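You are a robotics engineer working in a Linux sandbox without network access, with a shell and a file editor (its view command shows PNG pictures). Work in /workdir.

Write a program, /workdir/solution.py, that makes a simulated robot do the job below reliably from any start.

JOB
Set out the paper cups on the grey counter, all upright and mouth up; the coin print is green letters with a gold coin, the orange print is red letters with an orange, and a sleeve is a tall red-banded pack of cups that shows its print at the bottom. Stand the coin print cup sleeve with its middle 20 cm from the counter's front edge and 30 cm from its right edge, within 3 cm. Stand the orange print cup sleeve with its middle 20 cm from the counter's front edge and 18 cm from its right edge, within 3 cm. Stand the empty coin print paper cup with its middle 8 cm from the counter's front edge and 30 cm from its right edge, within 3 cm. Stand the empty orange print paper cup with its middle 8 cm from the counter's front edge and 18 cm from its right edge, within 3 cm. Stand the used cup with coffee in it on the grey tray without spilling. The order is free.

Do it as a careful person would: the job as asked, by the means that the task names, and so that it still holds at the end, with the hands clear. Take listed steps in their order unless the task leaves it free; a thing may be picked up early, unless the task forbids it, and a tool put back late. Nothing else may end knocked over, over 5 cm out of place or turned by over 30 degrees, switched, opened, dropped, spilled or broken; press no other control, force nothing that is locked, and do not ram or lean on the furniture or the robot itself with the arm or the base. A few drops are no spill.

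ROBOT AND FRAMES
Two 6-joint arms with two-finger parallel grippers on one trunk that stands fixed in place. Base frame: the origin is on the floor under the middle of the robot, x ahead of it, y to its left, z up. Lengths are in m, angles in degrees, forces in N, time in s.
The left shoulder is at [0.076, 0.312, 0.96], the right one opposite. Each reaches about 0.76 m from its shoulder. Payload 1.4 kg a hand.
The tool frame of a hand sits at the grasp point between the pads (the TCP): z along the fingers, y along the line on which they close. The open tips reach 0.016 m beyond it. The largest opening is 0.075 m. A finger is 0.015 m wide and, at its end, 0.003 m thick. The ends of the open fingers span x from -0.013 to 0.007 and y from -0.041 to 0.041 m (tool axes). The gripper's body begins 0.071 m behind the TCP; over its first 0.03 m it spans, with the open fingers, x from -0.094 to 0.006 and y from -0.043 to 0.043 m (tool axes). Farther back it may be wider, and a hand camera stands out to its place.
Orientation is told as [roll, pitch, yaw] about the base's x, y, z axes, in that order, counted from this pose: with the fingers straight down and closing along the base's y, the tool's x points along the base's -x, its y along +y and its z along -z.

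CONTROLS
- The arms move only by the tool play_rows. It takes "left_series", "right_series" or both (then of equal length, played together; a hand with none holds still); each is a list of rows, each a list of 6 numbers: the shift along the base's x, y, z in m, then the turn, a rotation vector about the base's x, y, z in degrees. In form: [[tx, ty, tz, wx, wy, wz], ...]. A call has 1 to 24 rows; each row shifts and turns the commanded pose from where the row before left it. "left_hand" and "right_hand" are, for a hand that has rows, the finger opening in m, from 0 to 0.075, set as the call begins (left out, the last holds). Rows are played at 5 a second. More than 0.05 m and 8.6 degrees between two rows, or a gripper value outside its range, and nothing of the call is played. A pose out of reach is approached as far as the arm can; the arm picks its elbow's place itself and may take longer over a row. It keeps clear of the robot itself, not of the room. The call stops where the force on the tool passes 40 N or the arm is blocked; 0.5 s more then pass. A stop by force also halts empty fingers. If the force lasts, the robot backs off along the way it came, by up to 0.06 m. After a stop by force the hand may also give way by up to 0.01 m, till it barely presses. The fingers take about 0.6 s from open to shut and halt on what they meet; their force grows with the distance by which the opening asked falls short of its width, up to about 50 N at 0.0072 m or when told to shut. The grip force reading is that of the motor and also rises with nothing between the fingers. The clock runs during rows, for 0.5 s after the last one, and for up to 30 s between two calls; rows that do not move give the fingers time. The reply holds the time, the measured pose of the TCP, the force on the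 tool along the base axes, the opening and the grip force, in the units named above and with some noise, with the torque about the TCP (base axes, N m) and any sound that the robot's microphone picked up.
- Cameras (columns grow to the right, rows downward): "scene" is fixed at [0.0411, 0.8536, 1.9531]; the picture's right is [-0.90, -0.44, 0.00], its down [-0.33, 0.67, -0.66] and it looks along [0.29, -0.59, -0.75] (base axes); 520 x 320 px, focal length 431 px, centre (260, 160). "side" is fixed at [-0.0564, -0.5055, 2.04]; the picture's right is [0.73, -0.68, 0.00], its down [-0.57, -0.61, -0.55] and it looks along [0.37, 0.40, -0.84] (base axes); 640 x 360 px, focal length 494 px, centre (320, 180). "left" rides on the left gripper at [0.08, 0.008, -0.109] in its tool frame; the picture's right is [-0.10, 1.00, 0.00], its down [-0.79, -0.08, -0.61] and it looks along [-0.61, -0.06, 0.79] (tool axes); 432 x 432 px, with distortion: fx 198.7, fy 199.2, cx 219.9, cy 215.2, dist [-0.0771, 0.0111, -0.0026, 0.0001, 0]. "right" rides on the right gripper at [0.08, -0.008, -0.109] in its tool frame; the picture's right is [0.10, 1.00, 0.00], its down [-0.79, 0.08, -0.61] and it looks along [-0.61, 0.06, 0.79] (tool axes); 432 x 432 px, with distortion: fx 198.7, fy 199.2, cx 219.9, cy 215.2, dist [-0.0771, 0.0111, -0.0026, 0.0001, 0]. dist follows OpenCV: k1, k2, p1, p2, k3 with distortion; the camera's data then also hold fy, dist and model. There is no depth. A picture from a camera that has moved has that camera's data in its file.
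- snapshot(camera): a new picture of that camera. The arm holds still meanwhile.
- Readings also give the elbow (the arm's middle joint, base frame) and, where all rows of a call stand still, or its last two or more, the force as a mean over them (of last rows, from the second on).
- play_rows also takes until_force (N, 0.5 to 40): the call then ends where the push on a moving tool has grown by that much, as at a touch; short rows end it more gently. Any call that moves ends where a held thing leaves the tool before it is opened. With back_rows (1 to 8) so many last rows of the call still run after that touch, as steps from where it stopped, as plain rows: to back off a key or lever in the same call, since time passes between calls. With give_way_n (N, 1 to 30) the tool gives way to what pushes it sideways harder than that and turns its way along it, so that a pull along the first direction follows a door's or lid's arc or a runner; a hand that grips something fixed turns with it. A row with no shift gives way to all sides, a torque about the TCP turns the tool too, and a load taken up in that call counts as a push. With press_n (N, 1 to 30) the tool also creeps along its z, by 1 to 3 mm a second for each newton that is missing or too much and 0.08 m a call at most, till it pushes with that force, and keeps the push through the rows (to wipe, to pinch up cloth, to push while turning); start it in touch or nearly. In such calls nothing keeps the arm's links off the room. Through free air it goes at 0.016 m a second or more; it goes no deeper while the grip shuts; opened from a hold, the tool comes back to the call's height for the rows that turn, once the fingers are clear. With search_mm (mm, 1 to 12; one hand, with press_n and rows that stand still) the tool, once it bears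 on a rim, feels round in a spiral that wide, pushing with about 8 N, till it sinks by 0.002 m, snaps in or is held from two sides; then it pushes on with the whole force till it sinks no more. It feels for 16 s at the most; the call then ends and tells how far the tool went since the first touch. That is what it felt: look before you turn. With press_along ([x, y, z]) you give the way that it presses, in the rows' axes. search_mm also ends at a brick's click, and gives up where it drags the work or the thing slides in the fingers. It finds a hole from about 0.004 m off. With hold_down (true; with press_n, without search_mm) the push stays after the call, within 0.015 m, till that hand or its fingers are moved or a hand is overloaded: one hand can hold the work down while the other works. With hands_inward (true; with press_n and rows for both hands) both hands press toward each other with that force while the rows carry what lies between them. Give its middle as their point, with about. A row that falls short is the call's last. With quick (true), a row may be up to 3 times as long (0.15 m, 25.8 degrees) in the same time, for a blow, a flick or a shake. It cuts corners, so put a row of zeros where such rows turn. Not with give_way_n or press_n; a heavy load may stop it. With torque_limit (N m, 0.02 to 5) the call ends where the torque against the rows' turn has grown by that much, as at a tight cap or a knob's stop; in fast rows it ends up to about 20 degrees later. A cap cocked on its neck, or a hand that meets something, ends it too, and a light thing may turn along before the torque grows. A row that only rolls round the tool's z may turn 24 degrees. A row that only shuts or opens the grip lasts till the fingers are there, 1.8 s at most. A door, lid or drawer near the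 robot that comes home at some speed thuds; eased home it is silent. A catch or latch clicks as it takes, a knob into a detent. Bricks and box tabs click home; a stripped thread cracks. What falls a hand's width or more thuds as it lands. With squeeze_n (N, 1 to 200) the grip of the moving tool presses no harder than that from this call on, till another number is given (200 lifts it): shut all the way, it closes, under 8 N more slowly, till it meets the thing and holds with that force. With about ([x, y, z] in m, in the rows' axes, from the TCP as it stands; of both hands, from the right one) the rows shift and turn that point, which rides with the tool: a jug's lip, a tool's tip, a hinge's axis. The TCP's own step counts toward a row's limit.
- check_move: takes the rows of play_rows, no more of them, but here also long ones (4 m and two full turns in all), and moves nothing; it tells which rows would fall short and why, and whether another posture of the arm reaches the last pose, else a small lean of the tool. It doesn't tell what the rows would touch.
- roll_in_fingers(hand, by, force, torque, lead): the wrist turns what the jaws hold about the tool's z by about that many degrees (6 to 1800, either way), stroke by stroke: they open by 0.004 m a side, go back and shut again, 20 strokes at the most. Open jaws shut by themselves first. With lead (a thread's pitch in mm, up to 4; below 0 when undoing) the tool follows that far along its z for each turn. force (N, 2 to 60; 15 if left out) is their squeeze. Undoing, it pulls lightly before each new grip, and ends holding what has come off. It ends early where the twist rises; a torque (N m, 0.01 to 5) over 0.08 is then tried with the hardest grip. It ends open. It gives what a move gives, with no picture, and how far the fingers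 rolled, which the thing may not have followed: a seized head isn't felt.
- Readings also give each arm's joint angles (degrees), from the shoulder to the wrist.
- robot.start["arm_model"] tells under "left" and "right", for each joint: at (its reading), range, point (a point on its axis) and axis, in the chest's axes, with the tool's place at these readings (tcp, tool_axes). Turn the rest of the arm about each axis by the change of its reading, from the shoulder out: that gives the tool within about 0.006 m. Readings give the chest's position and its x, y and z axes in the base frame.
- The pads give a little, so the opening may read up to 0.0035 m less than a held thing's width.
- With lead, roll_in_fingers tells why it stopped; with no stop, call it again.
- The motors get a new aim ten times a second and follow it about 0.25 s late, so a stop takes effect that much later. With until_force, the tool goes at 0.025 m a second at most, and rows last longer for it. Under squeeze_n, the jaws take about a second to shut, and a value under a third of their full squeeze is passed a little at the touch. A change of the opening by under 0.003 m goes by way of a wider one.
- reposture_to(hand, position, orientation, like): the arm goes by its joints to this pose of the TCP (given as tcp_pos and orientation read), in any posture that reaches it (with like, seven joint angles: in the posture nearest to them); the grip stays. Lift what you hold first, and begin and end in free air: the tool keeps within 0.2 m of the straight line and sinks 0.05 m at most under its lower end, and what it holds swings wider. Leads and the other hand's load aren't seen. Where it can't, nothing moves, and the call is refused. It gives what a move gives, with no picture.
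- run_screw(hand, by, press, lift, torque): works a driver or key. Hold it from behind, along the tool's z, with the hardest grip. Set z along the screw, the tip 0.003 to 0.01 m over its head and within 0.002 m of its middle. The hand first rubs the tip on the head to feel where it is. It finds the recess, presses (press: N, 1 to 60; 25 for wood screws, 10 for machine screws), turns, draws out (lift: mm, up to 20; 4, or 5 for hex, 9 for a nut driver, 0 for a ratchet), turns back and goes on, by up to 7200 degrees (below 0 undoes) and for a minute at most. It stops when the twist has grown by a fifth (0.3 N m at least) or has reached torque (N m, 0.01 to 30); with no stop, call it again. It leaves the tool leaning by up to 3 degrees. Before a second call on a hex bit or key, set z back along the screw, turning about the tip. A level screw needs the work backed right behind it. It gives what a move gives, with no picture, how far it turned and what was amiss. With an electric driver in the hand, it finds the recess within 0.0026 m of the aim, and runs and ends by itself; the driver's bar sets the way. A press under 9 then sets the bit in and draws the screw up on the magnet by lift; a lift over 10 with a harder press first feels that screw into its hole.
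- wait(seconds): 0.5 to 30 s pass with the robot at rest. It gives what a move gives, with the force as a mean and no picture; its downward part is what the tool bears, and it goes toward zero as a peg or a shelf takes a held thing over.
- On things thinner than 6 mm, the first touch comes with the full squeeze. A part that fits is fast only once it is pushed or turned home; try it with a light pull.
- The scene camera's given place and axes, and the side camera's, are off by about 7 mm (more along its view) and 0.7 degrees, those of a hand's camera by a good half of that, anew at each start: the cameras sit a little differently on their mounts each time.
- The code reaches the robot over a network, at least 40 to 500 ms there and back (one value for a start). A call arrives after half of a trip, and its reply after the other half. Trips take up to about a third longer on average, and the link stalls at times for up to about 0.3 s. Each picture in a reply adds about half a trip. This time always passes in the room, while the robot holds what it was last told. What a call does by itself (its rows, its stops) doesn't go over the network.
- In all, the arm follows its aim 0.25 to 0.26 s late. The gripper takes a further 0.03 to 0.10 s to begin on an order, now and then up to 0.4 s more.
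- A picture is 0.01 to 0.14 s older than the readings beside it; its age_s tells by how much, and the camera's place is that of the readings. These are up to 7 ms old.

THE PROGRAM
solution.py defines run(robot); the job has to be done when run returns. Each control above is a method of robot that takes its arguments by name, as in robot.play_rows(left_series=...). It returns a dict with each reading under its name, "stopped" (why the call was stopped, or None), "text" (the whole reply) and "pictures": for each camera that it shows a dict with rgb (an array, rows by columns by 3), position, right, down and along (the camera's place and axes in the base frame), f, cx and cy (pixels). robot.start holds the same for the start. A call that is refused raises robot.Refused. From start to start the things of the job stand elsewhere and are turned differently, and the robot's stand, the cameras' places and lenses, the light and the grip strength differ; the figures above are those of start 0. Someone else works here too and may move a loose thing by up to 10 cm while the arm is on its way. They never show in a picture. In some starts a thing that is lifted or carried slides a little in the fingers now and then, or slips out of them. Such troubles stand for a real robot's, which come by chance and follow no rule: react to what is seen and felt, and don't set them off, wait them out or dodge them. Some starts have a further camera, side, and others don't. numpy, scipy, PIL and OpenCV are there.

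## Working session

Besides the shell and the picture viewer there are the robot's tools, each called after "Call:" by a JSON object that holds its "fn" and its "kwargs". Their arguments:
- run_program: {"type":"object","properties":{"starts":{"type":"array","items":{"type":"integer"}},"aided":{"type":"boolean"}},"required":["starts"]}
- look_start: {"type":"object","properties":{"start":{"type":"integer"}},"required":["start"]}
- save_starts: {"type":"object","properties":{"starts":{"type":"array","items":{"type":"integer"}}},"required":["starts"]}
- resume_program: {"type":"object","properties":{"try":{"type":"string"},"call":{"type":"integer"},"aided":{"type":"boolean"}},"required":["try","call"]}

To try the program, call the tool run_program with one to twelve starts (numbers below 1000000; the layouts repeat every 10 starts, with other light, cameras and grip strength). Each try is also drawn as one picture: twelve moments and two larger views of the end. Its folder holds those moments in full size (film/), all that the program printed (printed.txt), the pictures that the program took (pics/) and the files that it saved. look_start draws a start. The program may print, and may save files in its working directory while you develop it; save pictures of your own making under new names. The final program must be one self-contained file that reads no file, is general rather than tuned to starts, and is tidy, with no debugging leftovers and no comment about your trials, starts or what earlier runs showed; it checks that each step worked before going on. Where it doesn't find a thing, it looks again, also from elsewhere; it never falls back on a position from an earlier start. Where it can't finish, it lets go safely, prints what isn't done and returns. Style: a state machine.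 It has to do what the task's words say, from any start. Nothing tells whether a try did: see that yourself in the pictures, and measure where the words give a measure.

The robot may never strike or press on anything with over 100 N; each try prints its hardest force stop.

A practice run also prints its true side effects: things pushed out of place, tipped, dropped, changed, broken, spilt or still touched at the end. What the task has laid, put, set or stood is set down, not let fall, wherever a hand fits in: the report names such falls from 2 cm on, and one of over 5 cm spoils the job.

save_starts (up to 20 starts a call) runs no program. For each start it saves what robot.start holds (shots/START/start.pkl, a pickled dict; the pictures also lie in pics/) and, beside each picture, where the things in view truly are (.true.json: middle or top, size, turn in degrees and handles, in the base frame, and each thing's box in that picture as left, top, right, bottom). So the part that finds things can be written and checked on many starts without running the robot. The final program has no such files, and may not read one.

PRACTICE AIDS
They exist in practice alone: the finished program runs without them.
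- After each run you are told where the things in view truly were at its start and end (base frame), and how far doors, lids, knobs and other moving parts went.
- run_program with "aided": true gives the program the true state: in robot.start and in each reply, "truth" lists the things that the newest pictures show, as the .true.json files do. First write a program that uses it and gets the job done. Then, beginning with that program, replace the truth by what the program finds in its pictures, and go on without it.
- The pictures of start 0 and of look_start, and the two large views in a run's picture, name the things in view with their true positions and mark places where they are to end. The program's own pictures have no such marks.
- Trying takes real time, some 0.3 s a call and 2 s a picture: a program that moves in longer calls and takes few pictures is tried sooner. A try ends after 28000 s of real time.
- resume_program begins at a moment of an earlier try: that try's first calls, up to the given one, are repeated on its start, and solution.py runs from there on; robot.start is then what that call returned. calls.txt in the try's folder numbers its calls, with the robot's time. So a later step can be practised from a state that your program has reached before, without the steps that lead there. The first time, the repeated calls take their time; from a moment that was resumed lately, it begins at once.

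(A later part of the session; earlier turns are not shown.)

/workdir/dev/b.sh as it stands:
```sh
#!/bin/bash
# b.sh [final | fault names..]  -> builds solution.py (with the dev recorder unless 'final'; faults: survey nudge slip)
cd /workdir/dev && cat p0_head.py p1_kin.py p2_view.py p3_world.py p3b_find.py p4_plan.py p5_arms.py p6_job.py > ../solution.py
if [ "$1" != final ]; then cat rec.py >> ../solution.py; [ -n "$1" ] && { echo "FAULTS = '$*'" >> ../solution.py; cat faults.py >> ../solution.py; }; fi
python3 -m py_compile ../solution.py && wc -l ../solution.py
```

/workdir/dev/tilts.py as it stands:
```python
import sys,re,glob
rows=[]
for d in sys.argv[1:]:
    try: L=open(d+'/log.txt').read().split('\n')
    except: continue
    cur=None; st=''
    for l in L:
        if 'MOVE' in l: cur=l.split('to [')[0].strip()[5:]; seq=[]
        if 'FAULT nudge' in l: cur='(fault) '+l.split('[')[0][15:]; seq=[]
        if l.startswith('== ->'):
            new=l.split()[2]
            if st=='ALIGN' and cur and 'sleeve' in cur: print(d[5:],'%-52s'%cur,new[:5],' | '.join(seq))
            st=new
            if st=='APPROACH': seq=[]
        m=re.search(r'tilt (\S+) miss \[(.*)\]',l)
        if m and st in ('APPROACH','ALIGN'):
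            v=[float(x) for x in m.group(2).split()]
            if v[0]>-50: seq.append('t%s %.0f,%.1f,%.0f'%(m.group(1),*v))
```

```bash
cd /workdir && cat dev/p4_plan.py
```

```text
# ---------------------------------------------------------------- planning

GOALS = {"coin sleeve": (0.20, 0.30), "orange sleeve": (0.20, 0.18), "coin cup": (0.08, 0.30), "orange cup": (0.08, 0.18)}
PARK = {"left": np.radians([5, -45, 105, 70, 0, 0]), "right": np.radians([-5, -45, 105, 70, 0, 0])}
HEADINGS = np.radians(np.arange(-90, 90.1, 7.5))
CELL, STAND_OFF, HOVER, RISES = 0.015, 0.06, 0.012, (0.09, 0.2)
LIFT, LIFT_OVER_RIM = 0.018, 0.038
MARGINS = (0.03, 0.023, 0.018, 0.014, 0.011, 0.008, 0.005)
SHOULDER_ROOM = 0.09   # the hand's camera keeps this far from its own shoulder
ON_TRAY = 0.055        # this far inside the tray's edge a cup stands clear of the rim
SPARE_AREA = (0.27, 0.48)   # a thing waits no farther than this from the counter's front and right edges
MOST_STATES = 800      # a search for an order gives up after so many layouts
TRAY = "tray"


@dataclass(frozen=True)
class Grip:
    """A hold from the side: the fingers' dip, the TCP's height over the foot and its lead past the thing's axis."""
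    dip: float
    height: float
    lead: float
    cost: float
    duck: float = 0.0   # fingers that a thing fills leave it downward, so that a pinch cannot drag it over

    def way_back(self):
        """The distances back and the rises by which the open fingers leave a thing."""
        return (0.008, -self.duck), (0.027, 0.005 - self.duck), (STAND_OFF, HOVER)

    def tool(self, poses, floor, back=0.0, rise=0.0):
        """TCP and tool axes for a thing at x, y with the hand at a heading."""
        tcp = at_height(poses[..., :2], floor + self.height + rise) + (self.lead - back) * level_direction(poses[..., 2])
        return tcp, pointing(poses[..., 2], np.radians(self.dip))


SLEEVE_GRIPS = (Grip(13, 0.096, -0.011, 0.0, 0.016), Grip(18, 0.094, -0.011, 3.0, 0.016), Grip(8, 0.108, -0.011, 8.0, 0.016))
CUP_GRIPS = (Grip(45, 0.04, -0.008, 0.0), Grip(32, 0.045, -0.002, 2.0), Grip(60, 0.045, -0.014, 3.0), Grip(21, 0.06, -0.005, 8.0))


@dataclass
class Transfer:
    """One thing taken by one arm along a path of x, y and heading."""
    thing: Thing
    side: str
    grip: Grip
    path: np.ndarray
    lift: float
    cost: float

    def nearest(self, pose):
        """Index of the path's step that is nearest to this x, y and heading."""
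        return np.argmin(np.linalg.norm((self.path - pose) * (1, 1, 0.1), axis=1))


def rounded(xy):
    return tuple(np.round(xy, 4).tolist())


def distance_out(across, above):
    """Distance from a solid, given the distances from its side and from its top."""
    return np.hypot(np.maximum(across, 0), np.maximum(above, 0)) + np.minimum(np.maximum(across, above), 0)


def remembered(method):
    """Keeps what a method returns in its object's memory."""
    def recall(self, *arguments):
        key = (method, *arguments)
        if key not in self.memory:
            self.memory[key] = method(self, *arguments)
        return self.memory[key]
    return recall


class Planner:
    """Finds an order of transfers, and ways for the hand, that keep clear of everything as it now stands."""

    def __init__(self, world, tried=()):
        self.world, self.tried, self.memory = world, tried, {}
        self.places = {thing: rounded(world.xy(thing)) for thing in world.things}
        if "counter" in world.belief.index and world.things:
            corner, far = world.on_counter((0, 0)), max(x for x, _ in self.places.values())
            self.origin = corner + 0.02
            axes = [np.arange(self.origin[0], far + 2 * CELL, CELL), self.origin[1] + np.arange(0, 0.75, CELL), HEADINGS]
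            self.cells = np.stack(np.meshgrid(*axes, indexing="ij"), -1)

    # --- clearance

    def obstacles(self, places, but=None):
        """The tray and, as (x, y, top), the things at these places."""
        tops = [(*xy, round(self.world.floor_at(xy) + self.world.height(thing), 3))
                for thing, xy in places.items() if thing is not but]
        return tops + [TRAY] * (self.world.tray is not None)

    def low_balls(self, side, joints):
        """The balls from the forearm on; the upper arm stays high above the things."""
        centres, radii = self.world.balls(side, joints)
        return centres[..., 8:, :].astype(np.float32), radii[8:].astype(np.float32)

    def gap(self, balls, obstacle):
        """Least distance of each set of balls from an obstacle."""
        centres, radii = balls
        if obstacle == TRAY:
            room = self.world.tray_room(centres[..., :2])
            across, top = np.maximum(-room, room - 0.03), COUNTER_Z + TRAY_RIM
        else:
            across, top = np.hypot(centres[..., 0] - obstacle[0], centres[..., 1] - obstacle[1]) - BAND_RADIUS, obstacle[2]
        return (distance_out(across, centres[..., 2] - top) - radii).min(-1)

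    def leeway(self, side, joints):
        """How far these readings are from a stretched arm and from the robot's own body; -1 where out of bounds."""
        shoulder, inward = self.world.shoulder[side], 1 if side == "right" else -1
        points, (tcp, axes) = arm_points(shoulder, joints), forward(shoulder, joints)
        slack = UPPER_ARM + FOREARM - np.linalg.norm(points[..., 2, :] - points[..., 0, :], axis=-1)
        room = np.linalg.norm(tcp + axes @ HAND_BALLS[-1, :3] - shoulder, axis=-1) - SHOULDER_ROOM
        wrist = points[..., 3, :]
        free = (joint_room(joints) > 0) & (np.hypot(wrist[..., 0], wrist[..., 1]) > 0.22)
        for point in (wrist, tcp):   # the other arm is parked there
            free &= (point[..., 0] > 0.36) | (inward * point[..., 1] < 0.16)
        return np.where(free, np.minimum(slack, room), -1.0)

    def path_gap(self, side, path):
        """Least clearance along straight pieces between these joint readings."""
        joints = np.linspace(path[:-1], path[1:], 12)
        balls = self.world.balls(side, joints)
        return min([self.leeway(side, joints).min()] + [self.gap(balls, obstacle).min() for obstacle in self.obstacles(self.places)])

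    @remembered
    def sweep(self, side, grip, xy):
        """Per heading and rise: the way in from the parking pose as joint readings, its balls and its leeway."""
        poses, floor = np.column_stack([np.tile(xy, (len(HEADINGS), 1)), HEADINGS]), self.world.floor_at(xy)
        stages = [[(STAND_OFF + 0.015, rise), (STAND_OFF, HOVER), (0, 0), *grip.way_back()[:2]] for rise in RISES]
        tools = [[grip.tool(poses, floor, *stage) for stage in way] for way in stages]
        tcp, axes = (np.moveaxis([[tool[k] for tool in way] for way in tools], 2, 0) for k in (0, 1))
        joints = self.world.joints_for(side, tcp, axes)
        fine = np.concatenate([np.linspace(PARK[side], joints[:, :, 0], 10), np.linspace(joints[:, :, 0], joints[:, :, 1], 6),
                               np.linspace(joints[:, :, 1], joints[:, :, 2], 5), np.moveaxis(joints[:, :, 3:], 2, 0)])
        return joints, self.low_balls(side, fine), self.leeway(side, fine).min(0)

    @remembered
    def sweep_gap(self, side, grip, xy, obstacle):
        return self.gap(self.sweep(side, grip, xy)[1], obstacle).min(0)

    def access(self, side, grip, xy, obstacles):
        """Per heading and rise: the clearance on the way in to a thing at xy, or out again."""
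        return np.min([self.sweep(side, grip, xy)[2]] + [self.sweep_gap(side, grip, xy, obstacle) for obstacle in obstacles], 0)

    @remembered
    def carry_space(self, side, grip, lift):
        """Per cell, with a lifted thing: the arm's leeway, its balls where it has any, and the strain on its joints."""
        joints = self.world.joints_for(side, *grip.tool(self.cells, COUNTER_Z, rise=lift - 0.008))
        leeway = self.leeway(side, joints).astype(np.float32)
        return leeway, self.low_balls(side, joints[leeway > 0]), ramp(joint_room(joints), 0.35, 0)

    def load_gap(self, xy, lift, obstacle):
        """Distance of a lifted thing at these places from an obstacle."""
        if obstacle != TRAY:
            return np.linalg.norm(xy - obstacle[:2], axis=1) - 2 * BAND_RADIUS
        return -self.world.tray_room(xy) - FOOT_RADIUS - 0.003 + (lift >= LIFT_OVER_RIM)

    @remembered
    def carry_gap(self, side, grip, lift, obstacle):
        leeway, balls, _ = self.carry_space(side, grip, lift)
        reach, gaps = leeway > 0, leeway.copy()
        gaps[reach] = np.min([leeway[reach], self.gap(balls, obstacle), self.load_gap(self.cells[reach][:, :2], lift, obstacle)], 0)
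        return gaps

    def around(self, xy):
        """Index of the four columns of cells round a place."""
        i, j = np.clip((np.subtract(xy, self.origin) // CELL).astype(int), 0, np.array(self.cells.shape[:2]) - 2)
        return np.s_[i:i + 2, j:j + 2]

    # --- single transfers

    def options(self, places, thing, target, margin):
        """The arms and grips that can do a transfer, with their clearances at its ends and in between."""
        obstacles, ends = self.obstacles(places, thing), (places[thing], target)
        lift = LIFT_OVER_RIM if max(map(self.world.floor_at, ends)) > COUNTER_Z else LIFT
        for grip, side in itertools.product(SLEEVE_GRIPS if thing.sleeve else CUP_GRIPS, SIDES):
            access = [self.access(side, grip, xy, obstacles).max(1) for xy in ends]
            if min(gaps.max() for gaps in access) >= margin:
                carry = np.min([self.carry_gap(side, grip, lift, obstacle) for obstacle in obstacles], 0)
                labels = ndimage.label(carry >= margin)[0]
                regions = [labels[self.around(xy)][..., gaps >= margin] for xy, gaps in zip(ends, access)]
                if np.intersect1d(*regions).any():
                    yield side, grip, lift, access, carry

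    def route(self, thing, target, margin, side, grip, lift, access, carry):
        """The cheapest path through the free cells: short, roomy, easy on the joints and unlike those tried before."""
        def crowding(gaps):
            return np.where(gaps >= margin, 4 * ramp(gaps, 0.05, 0) ** 3, np.inf)

        toll = 0.01 + crowding(carry) + self.carry_space(side, grip, lift)[2] ** 2
        steps = np.linalg.norm(np.moveaxis(np.indices((3, 3, 3)) - 1, 0, -1), axis=-1) * 0.3
        first, last = (np.full(toll.shape, np.inf) for _ in range(2))
        for end, xy, gaps in zip((first, last), (self.places[thing], target), access):
            end[self.around(xy)] = 5 * (crowding(gaps) + toll[self.around(xy)])
        for old in self.tried:
            if (old.thing, old.side, old.grip) == (thing, side, grip):
                first += 8 * ramp(np.abs(HEADINGS - old.path[0, 2]), 0.4, 0)
        cost, before = last, None
        while not np.array_equal(cost, before):
            cost, before = np.minimum(cost, ndimage.grey_erosion(cost, structure=-steps, mode="nearest") + toll), cost
        trail = [np.unravel_index(np.argmin(cost + first), cost.shape)]
        total, padded = (cost + first).min(), np.pad(cost, 1, constant_values=np.inf)
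        while cost[trail[-1]] < last[trail[-1]]:
            near = padded[tuple(slice(k, k + 3) for k in trail[-1])] + steps
            near[1, 1, 1] = np.inf
            trail.append(tuple(np.add(trail[-1], np.unravel_index(np.argmin(near), near.shape)) - 1))
        path = np.array([self.cells[cell] for cell in trail + trail[-1:] * (len(trail) == 1)])
        path[0, :2], path[-1, :2] = self.places[thing], target
        for _ in range(2):
            path[1:-1] = (path[:-2] + 2 * path[1:-1] + path[2:]) / 4
        return Transfer(thing, side, grip, path, lift, total + grip.cost)

    def transfer(self, thing, target, margin):
        routes = [self.route(thing, target, margin, *option) for option in self.options(self.places, thing, target, margin)]
        return min(routes, key=lambda route: route.cost)

    def way(self, transfer):
        """Joint readings over the stand-off from a transfer's thing, through which the hand comes from its parking pose."""
        xy, heading = self.places[transfer.thing], np.argmin(np.abs(HEADINGS - transfer.path[0, 2]))
        gaps = self.access(transfer.side, transfer.grip, xy, self.obstacles(self.places, transfer.thing))[heading]
        return self.sweep(transfer.side, transfer.grip, xy)[0][heading, np.argmax(np.minimum(gaps, 0.04)), 0]

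    def way_out(self, side, joints):
        """The roomiest path of joint readings from here to the parking pose."""
        tcp, axes = self.world.true_pose(side, joints)
        ahead = unit(np.cross(axes[:, 1], UP))
        paths = [np.array([self.world.joints_for(side, tcp + rise * UP - back * ahead, axes), PARK[side]])
                 for rise in (RISES[0] - HOVER, RISES[1] - HOVER, 0.02) for back in (0.015, 0.06, 0.0)]
        return max(paths, key=lambda path: min(self.path_gap(side, np.vstack([0.8 * joints + 0.2 * path[0], path])), 0.03))

    def way_down(self, transfer, pose):
        """The part of a transfer's path from this pose to the nearest place where its thing can be stood and left."""
        side, path, obstacles = transfer.side, transfer.path, self.obstacles(self.places, transfer.thing)

        def gaps(back, rise):
            balls = self.world.balls(side, self.world.joints_for(side, *transfer.grip.tool(path, COUNTER_Z, back, rise)))
            return np.min([self.gap(balls, obstacle) for obstacle in obstacles], 0)

        steps, here = np.arange(len(path)), transfer.nearest(pose)
        passing = np.min([gaps(0, transfer.lift)] + [self.load_gap(path[:, :2], transfer.lift, each) for each in obstacles], 0)
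        regions = ndimage.label((passing > 0.002) | (steps == here))[0]
        leaving = np.min([passing] + [gaps(*stage) for stage in ((0, 0), *transfer.grip.way_back())], 0)
        room = self.world.tray_room(path[:, :2])
        on_rim = (room > -FOOT_RADIUS - 0.008) & (room < ON_TRAY)
        last = np.argmin(np.abs(steps - here) + 40 * ramp(leaving, 0.015, 0) + 100 * on_rim + 200 * (regions != regions[here]))
        return path[here:last + 1] if last >= here else path[last:here + 1][::-1]

    # --- the order of transfers

    def targets(self, thing):
        """Where a thing may end: its place on the counter, or a few places on the near part of the tray."""
        if thing.role != COFFEE:
            return [rounded(self.world.on_counter(GOALS[thing.role]))]
        spots = self.world.tray[:2] + grid((-0.09, 0.09), (-0.045, 0.0), 0.045) @ flat_turn(self.world.tray[2]).T
        spots = spots[spots[:, 0] < 0.66]
        return [rounded(xy) for xy in spots[np.argsort(np.abs(spots - (0.53, spots[:, 1].min())).sum(1))][:3]]

    def spare_places(self, places, thing):
        """Free places on the counter, out of the way of the goals, where a thing may wait."""
        spots = self.cells[2::4, 2::4, 0, :2].reshape(-1, 2)
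        taken = [self.world.on_counter(goal) for goal in GOALS.values()] + [xy for other, xy in places.items() if other is not thing]
        room = np.min([np.linalg.norm(spots - xy, axis=1) for xy in taken], 0)
        free = (room > 0.11) & (self.world.tray_room(spots) < -0.05) & np.all(self.world.from_edges(spots) < SPARE_AREA, 1)
        free &= np.linalg.norm(spots - places[thing], axis=1) > 0.05
        return [rounded(xy) for xy in spots[free][np.argsort(-room[free])[:8]]]

    def order(self, places, todo, margin, detours, tried):
        """A list of (thing, target) that finishes the job with this many stops at spare places, or None."""
        if not todo:
            return []
        state = (tuple(places.values()), detours)
        if state in tried or len(tried) > MOST_STATES:
            return None
        tried.add(state)
        moves = [(thing, target, 0) for thing in todo for target in self.targets(thing)]
        unmoved = [thing for thing in places if places[thing] == self.places[thing]]
        moves += [(thing, xy, 1) for thing in unmoved if detours for xy in self.spare_places(places, thing)]
        for thing, target, detour in moves:
            if any(self.options(places, thing, target, margin)):
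                left = [other for other in todo if other is not thing] + [thing] * detour
                rest = self.order({**places, thing: target}, left, margin, detours - detour, tried)
                if rest is not None:
                    return [(thing, target)] + rest
        return None

    def next_transfer(self, todo):
        """The first transfer of the roomiest order; without one, any transfer that puts a thing in its place."""
        searches = [(margin, 0) for margin in MARGINS[:5]] + [(MARGINS[3], 1)] + [(margin, 0) for margin in MARGINS[5:]]
        searches += [(MARGINS[5], 1), (MARGINS[5], 2)]
        for wanted in [todo] + [[thing] for thing in todo]:
            for margin, detours in searches:
                order = self.order(self.places, wanted, margin, detours, set())
                if order:
                    return self.transfer(*order[0], margin)
        return None
```

```bash
cd /workdir && cat dev/p6_job.py dev/faults.py dev/rec.py
```

```text
# ---------------------------------------------------------------- the job

LOOKOUTS = np.radians([   # two rounds of the right arm's joint angles, the first counted from the way to the things
    [[0, -12, 80, 78, 0, 0], [-25, 2, 62, 76, 20, -20]],
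    [[15, 2, 62, 76, -15, 15], [-40, -12, 80, 70, 25, -20]]])
MIRROR = {"right": np.ones(6), "left": np.array([-1, 1, 1, 1, -1, -1])}
SLEEVE_SQUEEZE, CUP_SQUEEZE = 20, 3    # a single paper cup is soft
IN_PLACE, DISTURBED, SLID, SAGGED, ALOFT = 0.017, 0.012, 0.015, 0.01, 0.009
ALIGNED, MOST_SHORT = (0.005, 0.004, 0.005), 0.009   # the fingers' miss ahead, sideways and up; how far short they may hold a sleeve
MOST_TRANSFERS, MOST_SURVEYS, MOST_STOPS = 18, 4, 4


class State(Enum):
    START, SURVEY, PLAN, REACH, APPROACH, ALIGN, GRASP, LIFT, CARRY, RECOVER, SET_DOWN, RELEASE, WITHDRAW, RETREAT, END = range(15)


AFTER_A_STOP = {   # the next state after a move is cut short, and the one once that has happened too often
    State.START: (State.START, State.END),
    State.SURVEY: (State.START, State.END),
    State.PLAN: (State.PLAN, State.END),
    State.REACH: (State.RETREAT, State.RETREAT),
    State.APPROACH: (State.WITHDRAW, State.WITHDRAW),
    State.ALIGN: (State.WITHDRAW, State.WITHDRAW),
    State.GRASP: (State.RECOVER, State.RELEASE),
    State.LIFT: (State.RECOVER, State.RECOVER),
    State.CARRY: (State.RECOVER, State.RECOVER),
    State.RECOVER: (State.RECOVER, State.SET_DOWN),
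    State.SET_DOWN: (State.SET_DOWN, State.RELEASE),
    State.RELEASE: (State.RELEASE, State.END),
    State.WITHDRAW: (State.WITHDRAW, State.RETREAT),
    State.RETREAT: (State.RETREAT, State.END),
}


class Job:
    """The state machine: each state is a method that does one step, checks it and names the next state."""

    def __init__(self, robot):
        self.robot = robot
        self.world = Scene(robot.start)
        self.arms = Arms(robot, self.world)
        self.planner = self.move = None
        self.route = None                  # what is left of the move's path
        self.load = self.first_load = None   # the held thing's foot in the tool frame, now and as it was taken
        self.free_lead = None              # the arm's lead before it took the load
        self.tried = []
        self.surveys = self.stops = 0
        self.undone = "nothing has been set out"

    def run(self):
        state = State.START
        while state is not State.END:
            try:
                state = getattr(self, state.name.lower())()
            except (Stopped, self.robot.Refused) as trouble:
                print(f"{state.name} was cut short: {trouble}")
                self.stops += 1
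                state = AFTER_A_STOP[state][self.stops > MOST_STOPS]
        print(f"Not done: {self.undone}." if self.undone else "All five things stand in their places.")

    # --- looking

    def picture(self, camera):
        picture = self.robot.snapshot(camera=camera)["pictures"][camera]
        return self.world.view(camera, picture, self.arms.readings(), {side: self.arms.width(side) for side in SIDES})

    def look(self, *sides):
        """Looks from these hands and the scene camera; returns the views and the farthest that a thing has been moved."""
        if self.load is not None:
            self.world.hold(self.move.thing, self.load_foot())
        views = [self.picture(camera) for camera in (*sides, "scene")]
        shift = self.world.track(views)
        for side, view in zip(sides, views):
            self.arms.stray[side] = view.stray
        return views, shift

    def look_round(self, side, lookouts):
        """Pictures from one hand at those of these lookouts that are clear of the things."""
        views, planner = [], Planner(self.world)
        middle = np.mean([self.world.xy(thing) for thing in self.world.things] or [(0.55, 0.0)], 0) - self.world.shoulder[side][:2]
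        for joints in lookouts * MIRROR[side]:
            joints[0] = np.clip(joints[0] + np.arctan2(middle[1], middle[0]), -0.7, 0.7)
            if planner.path_gap(side, np.array([self.arms.joints(side), joints, PARK[side]])) > 0.04:
                self.arms.follow(side, joints, FAST)
                views.append(self.picture(side))
        self.arms.follow(side, PARK[side], FAST)
        return views

    def in_place(self, thing):
        xy = self.world.xy(thing)
        if thing.role == COFFEE:
            return self.world.tray_room(xy) > ON_TRAY
        return np.linalg.norm(self.world.from_edges(xy) - GOALS[thing.role]) < IN_PLACE

    # --- the hand and its load

    def miss(self, back, rise=0.0):
        """The hand's pose at this distance before the thing, and how far it is off: ahead, sideways and up."""
        move = self.move
        tcp, axes = move.grip.tool(np.append(self.world.xy(move.thing), move.path[0, 2]), move.thing.floor, back, rise)
        return tcp, axes, (self.arms.pose(move.side)[0] - tcp) @ about(2, move.path[0, 2])

    def in_view(self):
        """Measures the thing from the hand that goes for it; returns whether it shows plainly and nothing has been moved."""
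        self.world.belief.loosen(self.move.thing, (0.004, 0.004, 0))
        (view, _), shift = self.look(self.move.side)
        return shift < DISTURBED and view.support.get(self.move.thing, (0, 0))[1] > 0.5

    def gripping(self):
        return self.arms.width(self.move.side) > SHUT + 0.006 and not self.arms.is_open(self.move.side)

    def load_foot(self):
        tcp, axes = self.arms.pose(self.move.side)
        return tcp + axes @ self.load

    def load_pose(self):
        """The held thing's x and y, and the hand's heading."""
        across = self.arms.pose(self.move.side)[1][:, 1]
        return np.append(self.load_foot()[:2], np.arctan2(-across[0], across[1]))

    def sagging(self):
        return self.load_foot()[2] < COUNTER_Z + self.move.lift - SAGGED

    def check_load(self):
        """Notes where the held thing sits in the hand; returns whether it has kept its seat and nothing else has moved."""
        side, thing = self.move.side, self.move.thing
        (view, _), shift = self.look(side)
        self.world.hold(thing, self.load_foot())
        foot, clearness = self.world.find_held(view, thing, self.arms.width(side))
        if clearness > 0.5:
            self.load = view.tool[1].T @ (foot - view.tool[0])
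        return clearness > 0.5 and self.gripping() and np.linalg.norm(self.load - self.first_load) < SLID and shift < DISTURBED

    def carrying(self, poses, height):
        """TCP and tool axes that have the held thing's foot at these x, y and headings, at this height."""
        axes = pointing(poses[..., 2], np.radians(self.move.grip.dip))
        return at_height(poses[..., :2], height) - axes @ self.load, axes

    def carry_through(self, poses):
        side = self.move.side
        self.arms.follow(side, self.arms.joints_for(side, *self.carrying(poses, COUNTER_Z + self.move.lift)), STEADY)

    # --- states

    def start(self):
        """Raises both hands and parks them, open, in front of the shoulders."""
        for side in SIDES:
            self.arms.open_fingers(side)
            tcp, axes = self.arms.pose(side)
            raised = [self.arms.joints_for(side, tcp + (-0.03, 0, 0.1), axes)] * int(tcp[2] < 1.0)
            self.arms.follow(side, np.array(raised + [PARK[side]]), FAST)
        return State.SURVEY

    def survey(self):
        """Finds everything from the fixed cameras and the hands, going to further lookouts while something is unclear."""
        self.surveys += 1
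        views = [self.picture(camera) for camera in ("scene", *SIDES)]
        for _ in range(2):
            self.world.discover(views[:1])
            for view in views:
                view.read_colours(self.world.counter_colour(view))
        for lookouts in LOOKOUTS:
            for side in SIDES:
                views += self.look_round(side, lookouts)
            unclear = self.world.survey(views)
            if not unclear:
                self.world.belief.accept()
                return State.PLAN
            views += [self.picture(camera) for camera in self.world.fixed[1:]]
        self.undone = f"I could not make out {unclear}"
        return State.SURVEY if self.surveys < MOST_SURVEYS else State.END

    def plan(self):
        """Measures where everything stands and picks the next transfer."""
        for thing in self.world.things:
            self.world.belief.loosen(thing, np.array([1, 1, 0]) * (0.015 if thing.moved else 0.002))
        if np.isinf(self.look(*SIDES)[1]) or sum(thing.moved for thing in self.world.things) > 1:
            self.undone = "things have gone from their places"
            return State.SURVEY if self.surveys < MOST_SURVEYS else State.END
        for thing in self.world.things:
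            thing.moved = False
        todo = [thing for thing in self.world.things if not self.in_place(thing)]
        self.undone = ", ".join(f"the {thing.role} is not in its place" for thing in todo)
        if not todo or len(self.tried) >= MOST_TRANSFERS:
            return State.END
        self.planner, self.stops = Planner(self.world, self.tried), 0
        self.move = self.planner.next_transfer(todo)
        return State.REACH if self.move else State.END

    def reach(self):
        """Brings the hand in front of the thing, watching on the way that nothing has been moved."""
        side = self.move.side
        self.tried.append(self.move)
        over = self.planner.way(self.move)
        for share in (0.6, 1.0):
            self.arms.follow(side, PARK[side] + share * (over - PARK[side]), FAST)
            if self.look(side)[1] > DISTURBED:
                return State.RETREAT
        self.arms.line(side, *self.miss(STAND_OFF, HOVER)[:2], STEADY, within=0.008)
        return State.APPROACH

    def approach(self):
        """Steers the open fingers round the thing by the hand's pictures."""
        for backs in ((0.04,), (0.025, 0.012, 0.0)):
            if not self.in_view():
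                return State.WITHDRAW
            for back in backs:
                self.arms.line(self.move.side, *self.miss(back)[:2], CREEP, within=0.005)
        return State.ALIGN

    def align(self):
        """Checks and trims the fingers' place. A sleeve fills them and tips if it is pushed, so there they go no deeper."""
        for _ in range(3):
            if not self.in_view():
                break
            short = max(-self.miss(0.0)[2][0], 0) * self.move.thing.sleeve
            if short > MOST_SHORT:
                break
            tcp, axes, miss = self.miss(short)
            if np.all(np.abs(miss) < ALIGNED):
                return State.GRASP
            self.arms.line(self.move.side, tcp, axes, CREEP)
        return State.WITHDRAW

    def grasp(self):
        """Shuts the fingers and checks by the opening that they have the thing."""
        side, thing = self.move.side, self.move.thing
        tcp, axes = self.arms.pose(side)
        self.load = self.first_load = axes.T @ (self.world.foot(thing) - tcp) * (1, 0, 1)
        self.route, self.free_lead = self.move.path, self.arms.lead[side]
        self.arms.set_fingers(side, SHUT, squeeze_n=SLEEVE_SQUEEZE if thing.sleeve else CUP_SQUEEZE)
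        return State.LIFT if self.gripping() else State.RELEASE

    def lift(self):
        """Raises the thing just clear of the counter, or of the tray's rim, and checks that it came along."""
        pose = np.append(self.load_foot()[:2], self.route[0, 2])
        self.arms.line(self.move.side, *self.carrying(pose, COUNTER_Z + self.move.lift), SLOW, within=0.005)
        return State.CARRY if self.check_load() and not self.sagging() else State.RECOVER

    def carry(self):
        """Carries the thing one short leg along its route and checks how it is held."""
        leg = np.array_split(self.route[1:], max(1, round(len(self.route) / 4)))[0]
        self.carry_through(leg)
        self.route = self.route[len(leg):]
        if not self.check_load():
            return State.RECOVER
        if len(self.route) == 1:
            return State.SET_DOWN
        return State.LIFT if self.sagging() else State.CARRY

    def recover(self):
        """After trouble with a load: opens fingers that have lost it, or takes it to the nearest place to stand it."""
        self.route = self.load_pose()[None]
        self.arms.rest()
        if not self.gripping():
            return State.RELEASE
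        self.check_load()
        route = Planner(self.world).way_down(self.move, self.load_pose())
        if len(route) > 1:
            self.carry_through(route)
        self.route = route[-1:]
        return State.SET_DOWN

    def set_down(self):
        """Lowers the thing at the end of its route until it stands; if it is held up there, takes it back."""
        side, floor = self.move.side, self.world.floor_at(self.route[-1, :2])
        self.arms.line(side, *self.carrying(self.route[-1], floor + HOVER), SLOW, within=0.006)
        pose, lead = self.load_pose(), self.arms.lead[side]
        for _ in range(3):
            self.arms.line(side, *self.carrying(pose, floor - 0.003), CREEP)
            if self.load_foot()[2] < floor + 0.001:
                return State.RELEASE
        self.check_load()
        if self.load_foot()[2] < floor + ALOFT or self.stops > MOST_STOPS:
            return State.RELEASE
        self.route = np.vstack([pose, self.move.path[self.move.nearest(pose)::-1]])
        self.arms.lead[side], self.first_load, self.stops = lead, self.load, self.stops + 1
        return State.LIFT

    def release(self):
        """Opens the fingers and checks that they have opened."""
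        side, thing = self.move.side, self.move.thing
        if self.load is not None:
            self.world.put(thing, self.load_foot()[:2], 0.008)
            thing.held, self.load, self.arms.lead[side] = False, None, self.free_lead
        self.arms.open_fingers(side)
        return State.WITHDRAW

    def withdraw(self):
        """Draws the open fingers back from the thing."""
        side, grip = self.move.side, self.move.grip
        tcp, axes = self.arms.pose(side)
        ahead = unit(np.cross(axes[:, 1], UP))
        share = ramp((self.world.foot(self.move.thing) - tcp) @ ahead + grip.lead, STAND_OFF, 0)
        for (back, rise), pace in zip(grip.way_back(), (CREEP, CREEP, SLOW)):
            self.arms.line(side, tcp + share * (rise * UP - back * ahead), axes, pace)
        self.look(side)
        return State.RETREAT

    def retreat(self):
        """Parks the hand by the roomiest way."""
        side = self.move.side
        self.arms.follow(side, Planner(self.world).way_out(side, self.arms.joints(side)), FAST)
        return State.PLAN


def run(robot):
    Job(robot).run()
# ================= DEV ONLY: fault injection =================
_F = {'plans': 0, 'skip': 0, 'rng': None, 'slip': None, 'secret': False}
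def _rng(job):
    if _F['rng'] is None: _F['rng'] = np.random.default_rng(int(job.robot.start['pictures']['scene']['rgb'].sum()) % 99991)
    return _F['rng']
if 'survey' in FAULTS:
    MOST_SURVEYS = 12
    _ret = Job.retreat
    def _retreat(self):
        _ret(self); log('   FAULT forced survey'); return State.SURVEY
    Job.retreat = _retreat
if 'nudge' in FAULTS:
    _plan, _lk = Job.plan, Job.look
    def _plan2(self):
        st = _plan(self); r = _rng(self); _F['plans'] += 1
        if 'when' not in _F: _F['when'] = set(r.choice([1, 2, 3, 4, 5, 6], 2, replace=False))
        if st is not State.REACH or _F['plans'] not in _F['when']: return st
        move, planner, w = self.move, self.planner, self.world
        for _ in range(60):
            thing = move.thing if r.random() < 0.6 else w.things[r.integers(5)]; old = w.xy(thing)
            new = rounded(old + r.uniform(0.04, 0.1) * level_direction(np.float64(r.uniform(0, 6.283)))[:2]); a = np.array(new)
            if min(np.linalg.norm(a - w.xy(o)) for o in w.things if o is not thing) < 0.095 or w.from_edges(a).min() < 0.05 or -0.04 < w.tray_room(a) < 0.06 or w.from_edges(a)[0] > 0.36 or (w.from_edges(a)[0] > 0.26 and w.from_edges(a)[1] < 0.3): continue
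            if any(planner.options(planner.places, thing, new, 0.011)): break
        else: return st
        log('   FAULT nudge', thing.role, old, '->', a, 'target' if thing is move.thing else 'other')
        self.move = planner.transfer(thing, new, 0.011); s = State.REACH
        while s is not State.PLAN: s = getattr(self, s.name.lower())()
        self.tried.pop(); w.put(thing, old, 0.002); self.move = move; _F['skip'] = int(r.integers(3)); log('   FAULT armed, blind looks', _F['skip'])
        return st
    def _look2(self, *c):
        if _F['skip']: _F['skip'] -= 1; return [], 0.0
        return _lk(self, *c)
    Job.plan, Job.look = _plan2, _look2
if 'slip' in FAULTS:
    _ct, _gr = Job.carry_through, Job.grasp
    def _grasp2(self):
        r = _rng(self); _F['plans'] += 1
        if 'when' not in _F: _F['when'] = set(r.choice([1, 2, 3, 4, 5, 6], 2, replace=False))
        _F['slip'] = int(r.integers(2)) + 1 if _F['plans'] in _F['when'] else None
        return _gr(self)
    def _carry2(self, poses):
        if _F['slip']: _F['slip'] -= 1
        if _F['slip'] != 0: return _ct(self, poses)
        _F['slip'] = None; side = self.move.side; _ct(self, poses[:max(1, len(poses) // 2)])
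        log('   FAULT slip', self.move.thing.role); self.arms.open_fingers(side)
        if _rng(self).random() < 0.5:
            log('   FAULT regrip'); self.arms.set_fingers(side, SHUT, squeeze_n=SLEEVE_SQUEEZE if self.move.thing.sleeve else CUP_SQUEEZE)
        raise Stopped('fault: slipped')
    Job.grasp, Job.carry_through = _grasp2, _carry2


# ================= DEV ONLY: recorder and log =================
import pickle, time as _time, traceback
np.set_printoptions(precision=3, suppress=True, linewidth=200)
_LOG = open('log.txt', 'w')
def log(*a): print(*a, file=_LOG, flush=True)
def _mm(x): return (np.asarray(x) * 1000).round(1)
class _Rec:
    def __init__(s, robot): s.r = robot; s.start = robot.start; s.Refused = robot.Refused; s.calls = []; s.truth = {}; s.n = 0
    def _do(s, name, kw):
        r = getattr(s.r, name)(**kw); s.calls.append((name, kw, dict(r, pictures={c: {k: v for k, v in p.items() if k != 'rgb'} for c, p in r.get('pictures', {}).items()})))
        if r.get('heard') or r.get('stopped'): log('   !! call', len(s.calls), 'heard', r.get('heard'), 'stopped', r.get('stopped'))
        return r
    def play_rows(s, **kw): return s._do('play_rows', kw)
    def snapshot(s, **kw):
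        r = s._do('snapshot', kw); s.n += 1
        for t in r.get('truth', []):
            if 'cup sleeve' in t['name'] or 'paper cup' in t['name']: s.truth.setdefault(s.n, []).append(t)
        return r
    def wait(s, **kw): return s._do('wait', kw)
def _wrap(cls, name, after):
    f = getattr(cls, name)
    def g(self, *a, **k):
        r = f(self, *a, **k); after(self, r, *a, **k); return r
    setattr(cls, name, g)
def _err(w, t):
    T = [x for n in range(_R.n - 3, _R.n + 1) for x in _R.truth.get(n, []) if ('sleeve' in x['name']) == t.sleeve]
    if not T: return ''
    x = min(T[::-1], key=lambda x: round(np.linalg.norm(x['centre'][:2] - w.xy(t)), 2))
    return 'err %s z %.1f tilt %s' % (_mm(w.xy(t) - x['centre'][:2]), 1000 * (x['centre'][2] - x['size'][2] / 2 - 0.9), x.get('tilt'))
def _state(self, r):
    log('== ->', r.name, 't=%.1f' % self.arms.reply['time_s'], 'call', len(_R.calls), 'real %.0f' % (_time.time() - _T0))
    w = self.world
    if r is State.PLAN and self.move is None or r in (State.REACH, State.END):
        for t in w.things: log('     %-14s' % t.role, w.xy(t), w.from_edges(w.xy(t)) if 'counter' in w.belief.index else '', t.inks, '%.2f' % t.coffee, _err(w, t))
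        log('     tray', w.tray, 'counter', w.belief['counter'] if 'counter' in w.belief.index else None, [np.degrees(w.belief[h][:6]).round(1) for h in SIDES])
    if r is State.REACH:
        m = self.move; log('   MOVE', m.thing.role, m.side, 'dip', m.grip.dip, 'head', np.degrees(m.path[[0, -1], 2]), 'to', m.path[-1, :2], 'n', len(m.path), 'cost %.1f' % m.cost)
    if self.move and r in (State.ALIGN, State.LIFT, State.RELEASE, State.WITHDRAW, State.RETREAT): log('   width', self.arms.width(self.move.side), self.arms.reply[self.move.side + '_grasp_force'])
for _s in State:
    if _s is not State.END: _wrap(Job, _s.name.lower(), _state)
def _look(self, r, *cams):
    views, shift = r
    for v in views: log('   look #%d' % (_R.n - len(views) + views.index(v) + 1), v.name, 'stray', _mm(v.stray[:3]), np.degrees(v.stray[3:]).round(1), ' '.join('%s:%.2f/%.2f' % (k if isinstance(k, str) else k.role[0] + k.role.split()[-1][0], *x) for k, x in v.support.items()))
    if shift: log('   SHIFT', shift)
    if self.move and len(cams) < 2: log('      target', _err(self.world, self.move.thing), 'miss', _mm(self.miss(0.0)[2]) if self.load is None else '')
_wrap(Job, 'look', _look)
def _line(self, r, side, tcp, axes, pace, within=0):
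    a, A = self.pose(side); ahead = unit(np.cross(axes[:, 1], UP))
    log('   line', side[0], 'off', _mm([(a - tcp) @ ahead, (a - tcp) @ axes[:, 1], (a - tcp)[2]]), np.degrees(turn_of(A @ axes.T)).round(1), 'lead', np.degrees(self.lead[side]).round(1), 'w', self.width(side), self.reply[side + '_grasp_force'], 'F', self.reply[side + '_wrist_force'])
_wrap(Arms, 'line', _line)
def _follow(self, r, side, path, pace):
    if pace == STEADY: q = np.atleast_2d(path)[-1]; log('      leg off', _mm(forward(0, self.joints(side))[0] - forward(0, q)[0]), 'w', self.width(side))
_wrap(Arms, 'follow', _follow)
_wrap(Scene, 'find_held', lambda self, r, view, thing, o: log('   held: moved by', _mm(r[0] - self.foot(thing)), 'foot z %.1f' % (1000 * (r[0][2] - 0.9)), 'clear %.2f' % r[1]))
_wrap(Scene, 'survey', lambda self, r, views: log('   survey', r, len(views), [' '.join('%.2f' % x[1] for x in v.support.values()) for v in views]))
_wrap(Scene, 'discover', lambda self, r, views: log('   discover', [(t.sleeve, self.xy(t)) for t in self.things]))
_wrap(Planner, 'transfer', lambda self, r, thing, target, margin: log('   margin', margin))
_m = Scene.match
def _match(self, views, thing, xy, radius=0.012):
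    r = _m(self, views, thing, xy, radius)
    if thing in self.things and np.array_equal(xy, self.xy(thing)) and r.sight >= 0.45 and r.quality < 0.95: log('      weak/shifted', thing.role, 'q %.2f sight %.2f' % (r.quality, r.sight), _mm(r.xy - xy))
    return r
Scene.match = _match
def run(robot):
    global _R, _T0
    _R = _Rec(robot); _T0 = _time.time()
    try: Job(_R).run()
    except Exception: log(traceback.format_exc()); print(traceback.format_exc()[-600:])
    finally:
        if type(robot).__name__ != 'Replay': pickle.dump((dict(robot.start, pictures={c: {k: v for k, v in p.items() if k != 'rgb'} for c, p in robot.start['pictures'].items()}), _R.calls), open('rec.pkl', 'wb'))
```

```bash
cd /workdir && python3 dev/tilts.py runs/026* 2>&1 | tail -30; python3 dev/moved.py runs/026* 2>&1 | tail -20; grep -c "RECOVER" runs/026*/log.txt; grep -H "SHIFT\|!!" runs/026*/log.txt | head -20; grep -c "MOVE" runs/026*/log.txt; dev/b.sh slip
```

```text
026_start52 orange sleeve right dip 8 head [45. 60.]             GRASP t0 -40,-2.2,4 | t0 -3,0.4,-1
026_start52 coin sleeve left dip 8 head [-30. -60.]              GRASP t0 -39,0.7,2 | t0 1,0.8,-0
026_start55 coin sleeve right dip 13 head [22.5 75. ]            GRASP t0 -38,0.2,1 | t0 -0,-0.0,0
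026_start55 orange sleeve right dip 8 head [45. 60.]             GRASP t0 -40,-0.4,1 | t0 -0,0.7,-1
026_start57 coin sleeve right dip 13 head [22.5 75. ]            GRASP t0 -38,1.9,2 | t1 -4,-0.9,1
026_start57 orange sleeve right dip 8 head [45. 60.]             GRASP t0 -40,-0.3,0 | t0 0,-0.4,0
026_start58 orange sleeve right dip 13 head [52.5 67.5]          GRASP t0 -40,0.0,-1 | t0 -0,-0.7,1
026_start58 coin sleeve left dip 8 head [-22.5 -52.5]            GRASP t0 -37,-1.3,1 | t0 -0,0.5,-0
026_start59 coin sleeve right dip 8 head [30. 75.]               GRASP t0 -38,-0.9,1 | t2 -3,-0.3,1
026_start59 orange sleeve right dip 13 head [52.5 67.5]          GRASP t0 -41,-1.4,2 | t0 -2,-0.5,-1
026_start60 orange sleeve right dip 8 head [52.5 67.5]           GRASP t0 -40,0.0,-1 | t0 0,-0.2,-0
026_start60 coin sleeve left dip 8 head [-30.    7.5]            GRASP t0 -40,-0.5,1 | t0 1,0.3,-0
026_start61 orange sleeve right dip 13 head [52.5 67.5]          GRASP t0 -40,0.3,-0 | t0 -1,-0.3,-0
026_start61 coin sleeve left dip 8 head [ -7.5 -60. ]            GRASP t0 -39,-0.5,2 | t0 -1,0.0,-1
026_start63 coin sleeve right dip 18 head [37.5 75. ]            GRASP t0 -39,-0.5,-0 | t0 0,0.7,-0
026_start63 orange sleeve right dip 8 head [52.5 67.5]           GRASP t0 -40,0.8,-1 | t0 -1,0.1,0
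    274
    call 137 orange print paper cup [0.595 0.048 0.969]->[0.61  0.174 0.943]
runs/026_start57
    241
    call 104 orange print paper cup [0.548 0.04  0.971]->[0.518 0.17  0.943]
runs/026_start58
    271
    call 142 orange print paper cup [0.549 0.116 0.978]->[0.526 0.211 0.943]
runs/026_start59
    236
    call 145 orange print paper cup [0.583 0.088 0.974]->[0.525 0.206 0.943]
runs/026_start60
    230
    call 67 orange print paper cup [0.539 0.167 0.976]->[0.548 0.283 0.943]
runs/026_start61
    224
    call 100 orange print paper cup [0.54  0.103 0.978]->[0.595 0.221 0.943]
runs/026_start63
    271
    call 139 orange print paper cup [0.564 0.075 0.974]->[0.592 0.215 0.943]
runs/026_start52/log.txt:0
runs/026_start55/log.txt:1
runs/026_start57/log.txt:0
runs/026_start58/log.txt:1
runs/026_start59/log.txt:0
runs/026_start60/log.txt:0
runs/026_start61/log.txt:0
runs/026_start63/log.txt:1
runs/026_start52/log.txt:5
runs/026_start55/log.txt:6
runs/026_start57/log.txt:5
runs/026_start58/log.txt:6
runs/026_start59/log.txt:5
runs/026_start60/log.txt:5
runs/026_start61/log.txt:5
runs/026_start63/log.txt:6
1774 ../solution.py
```

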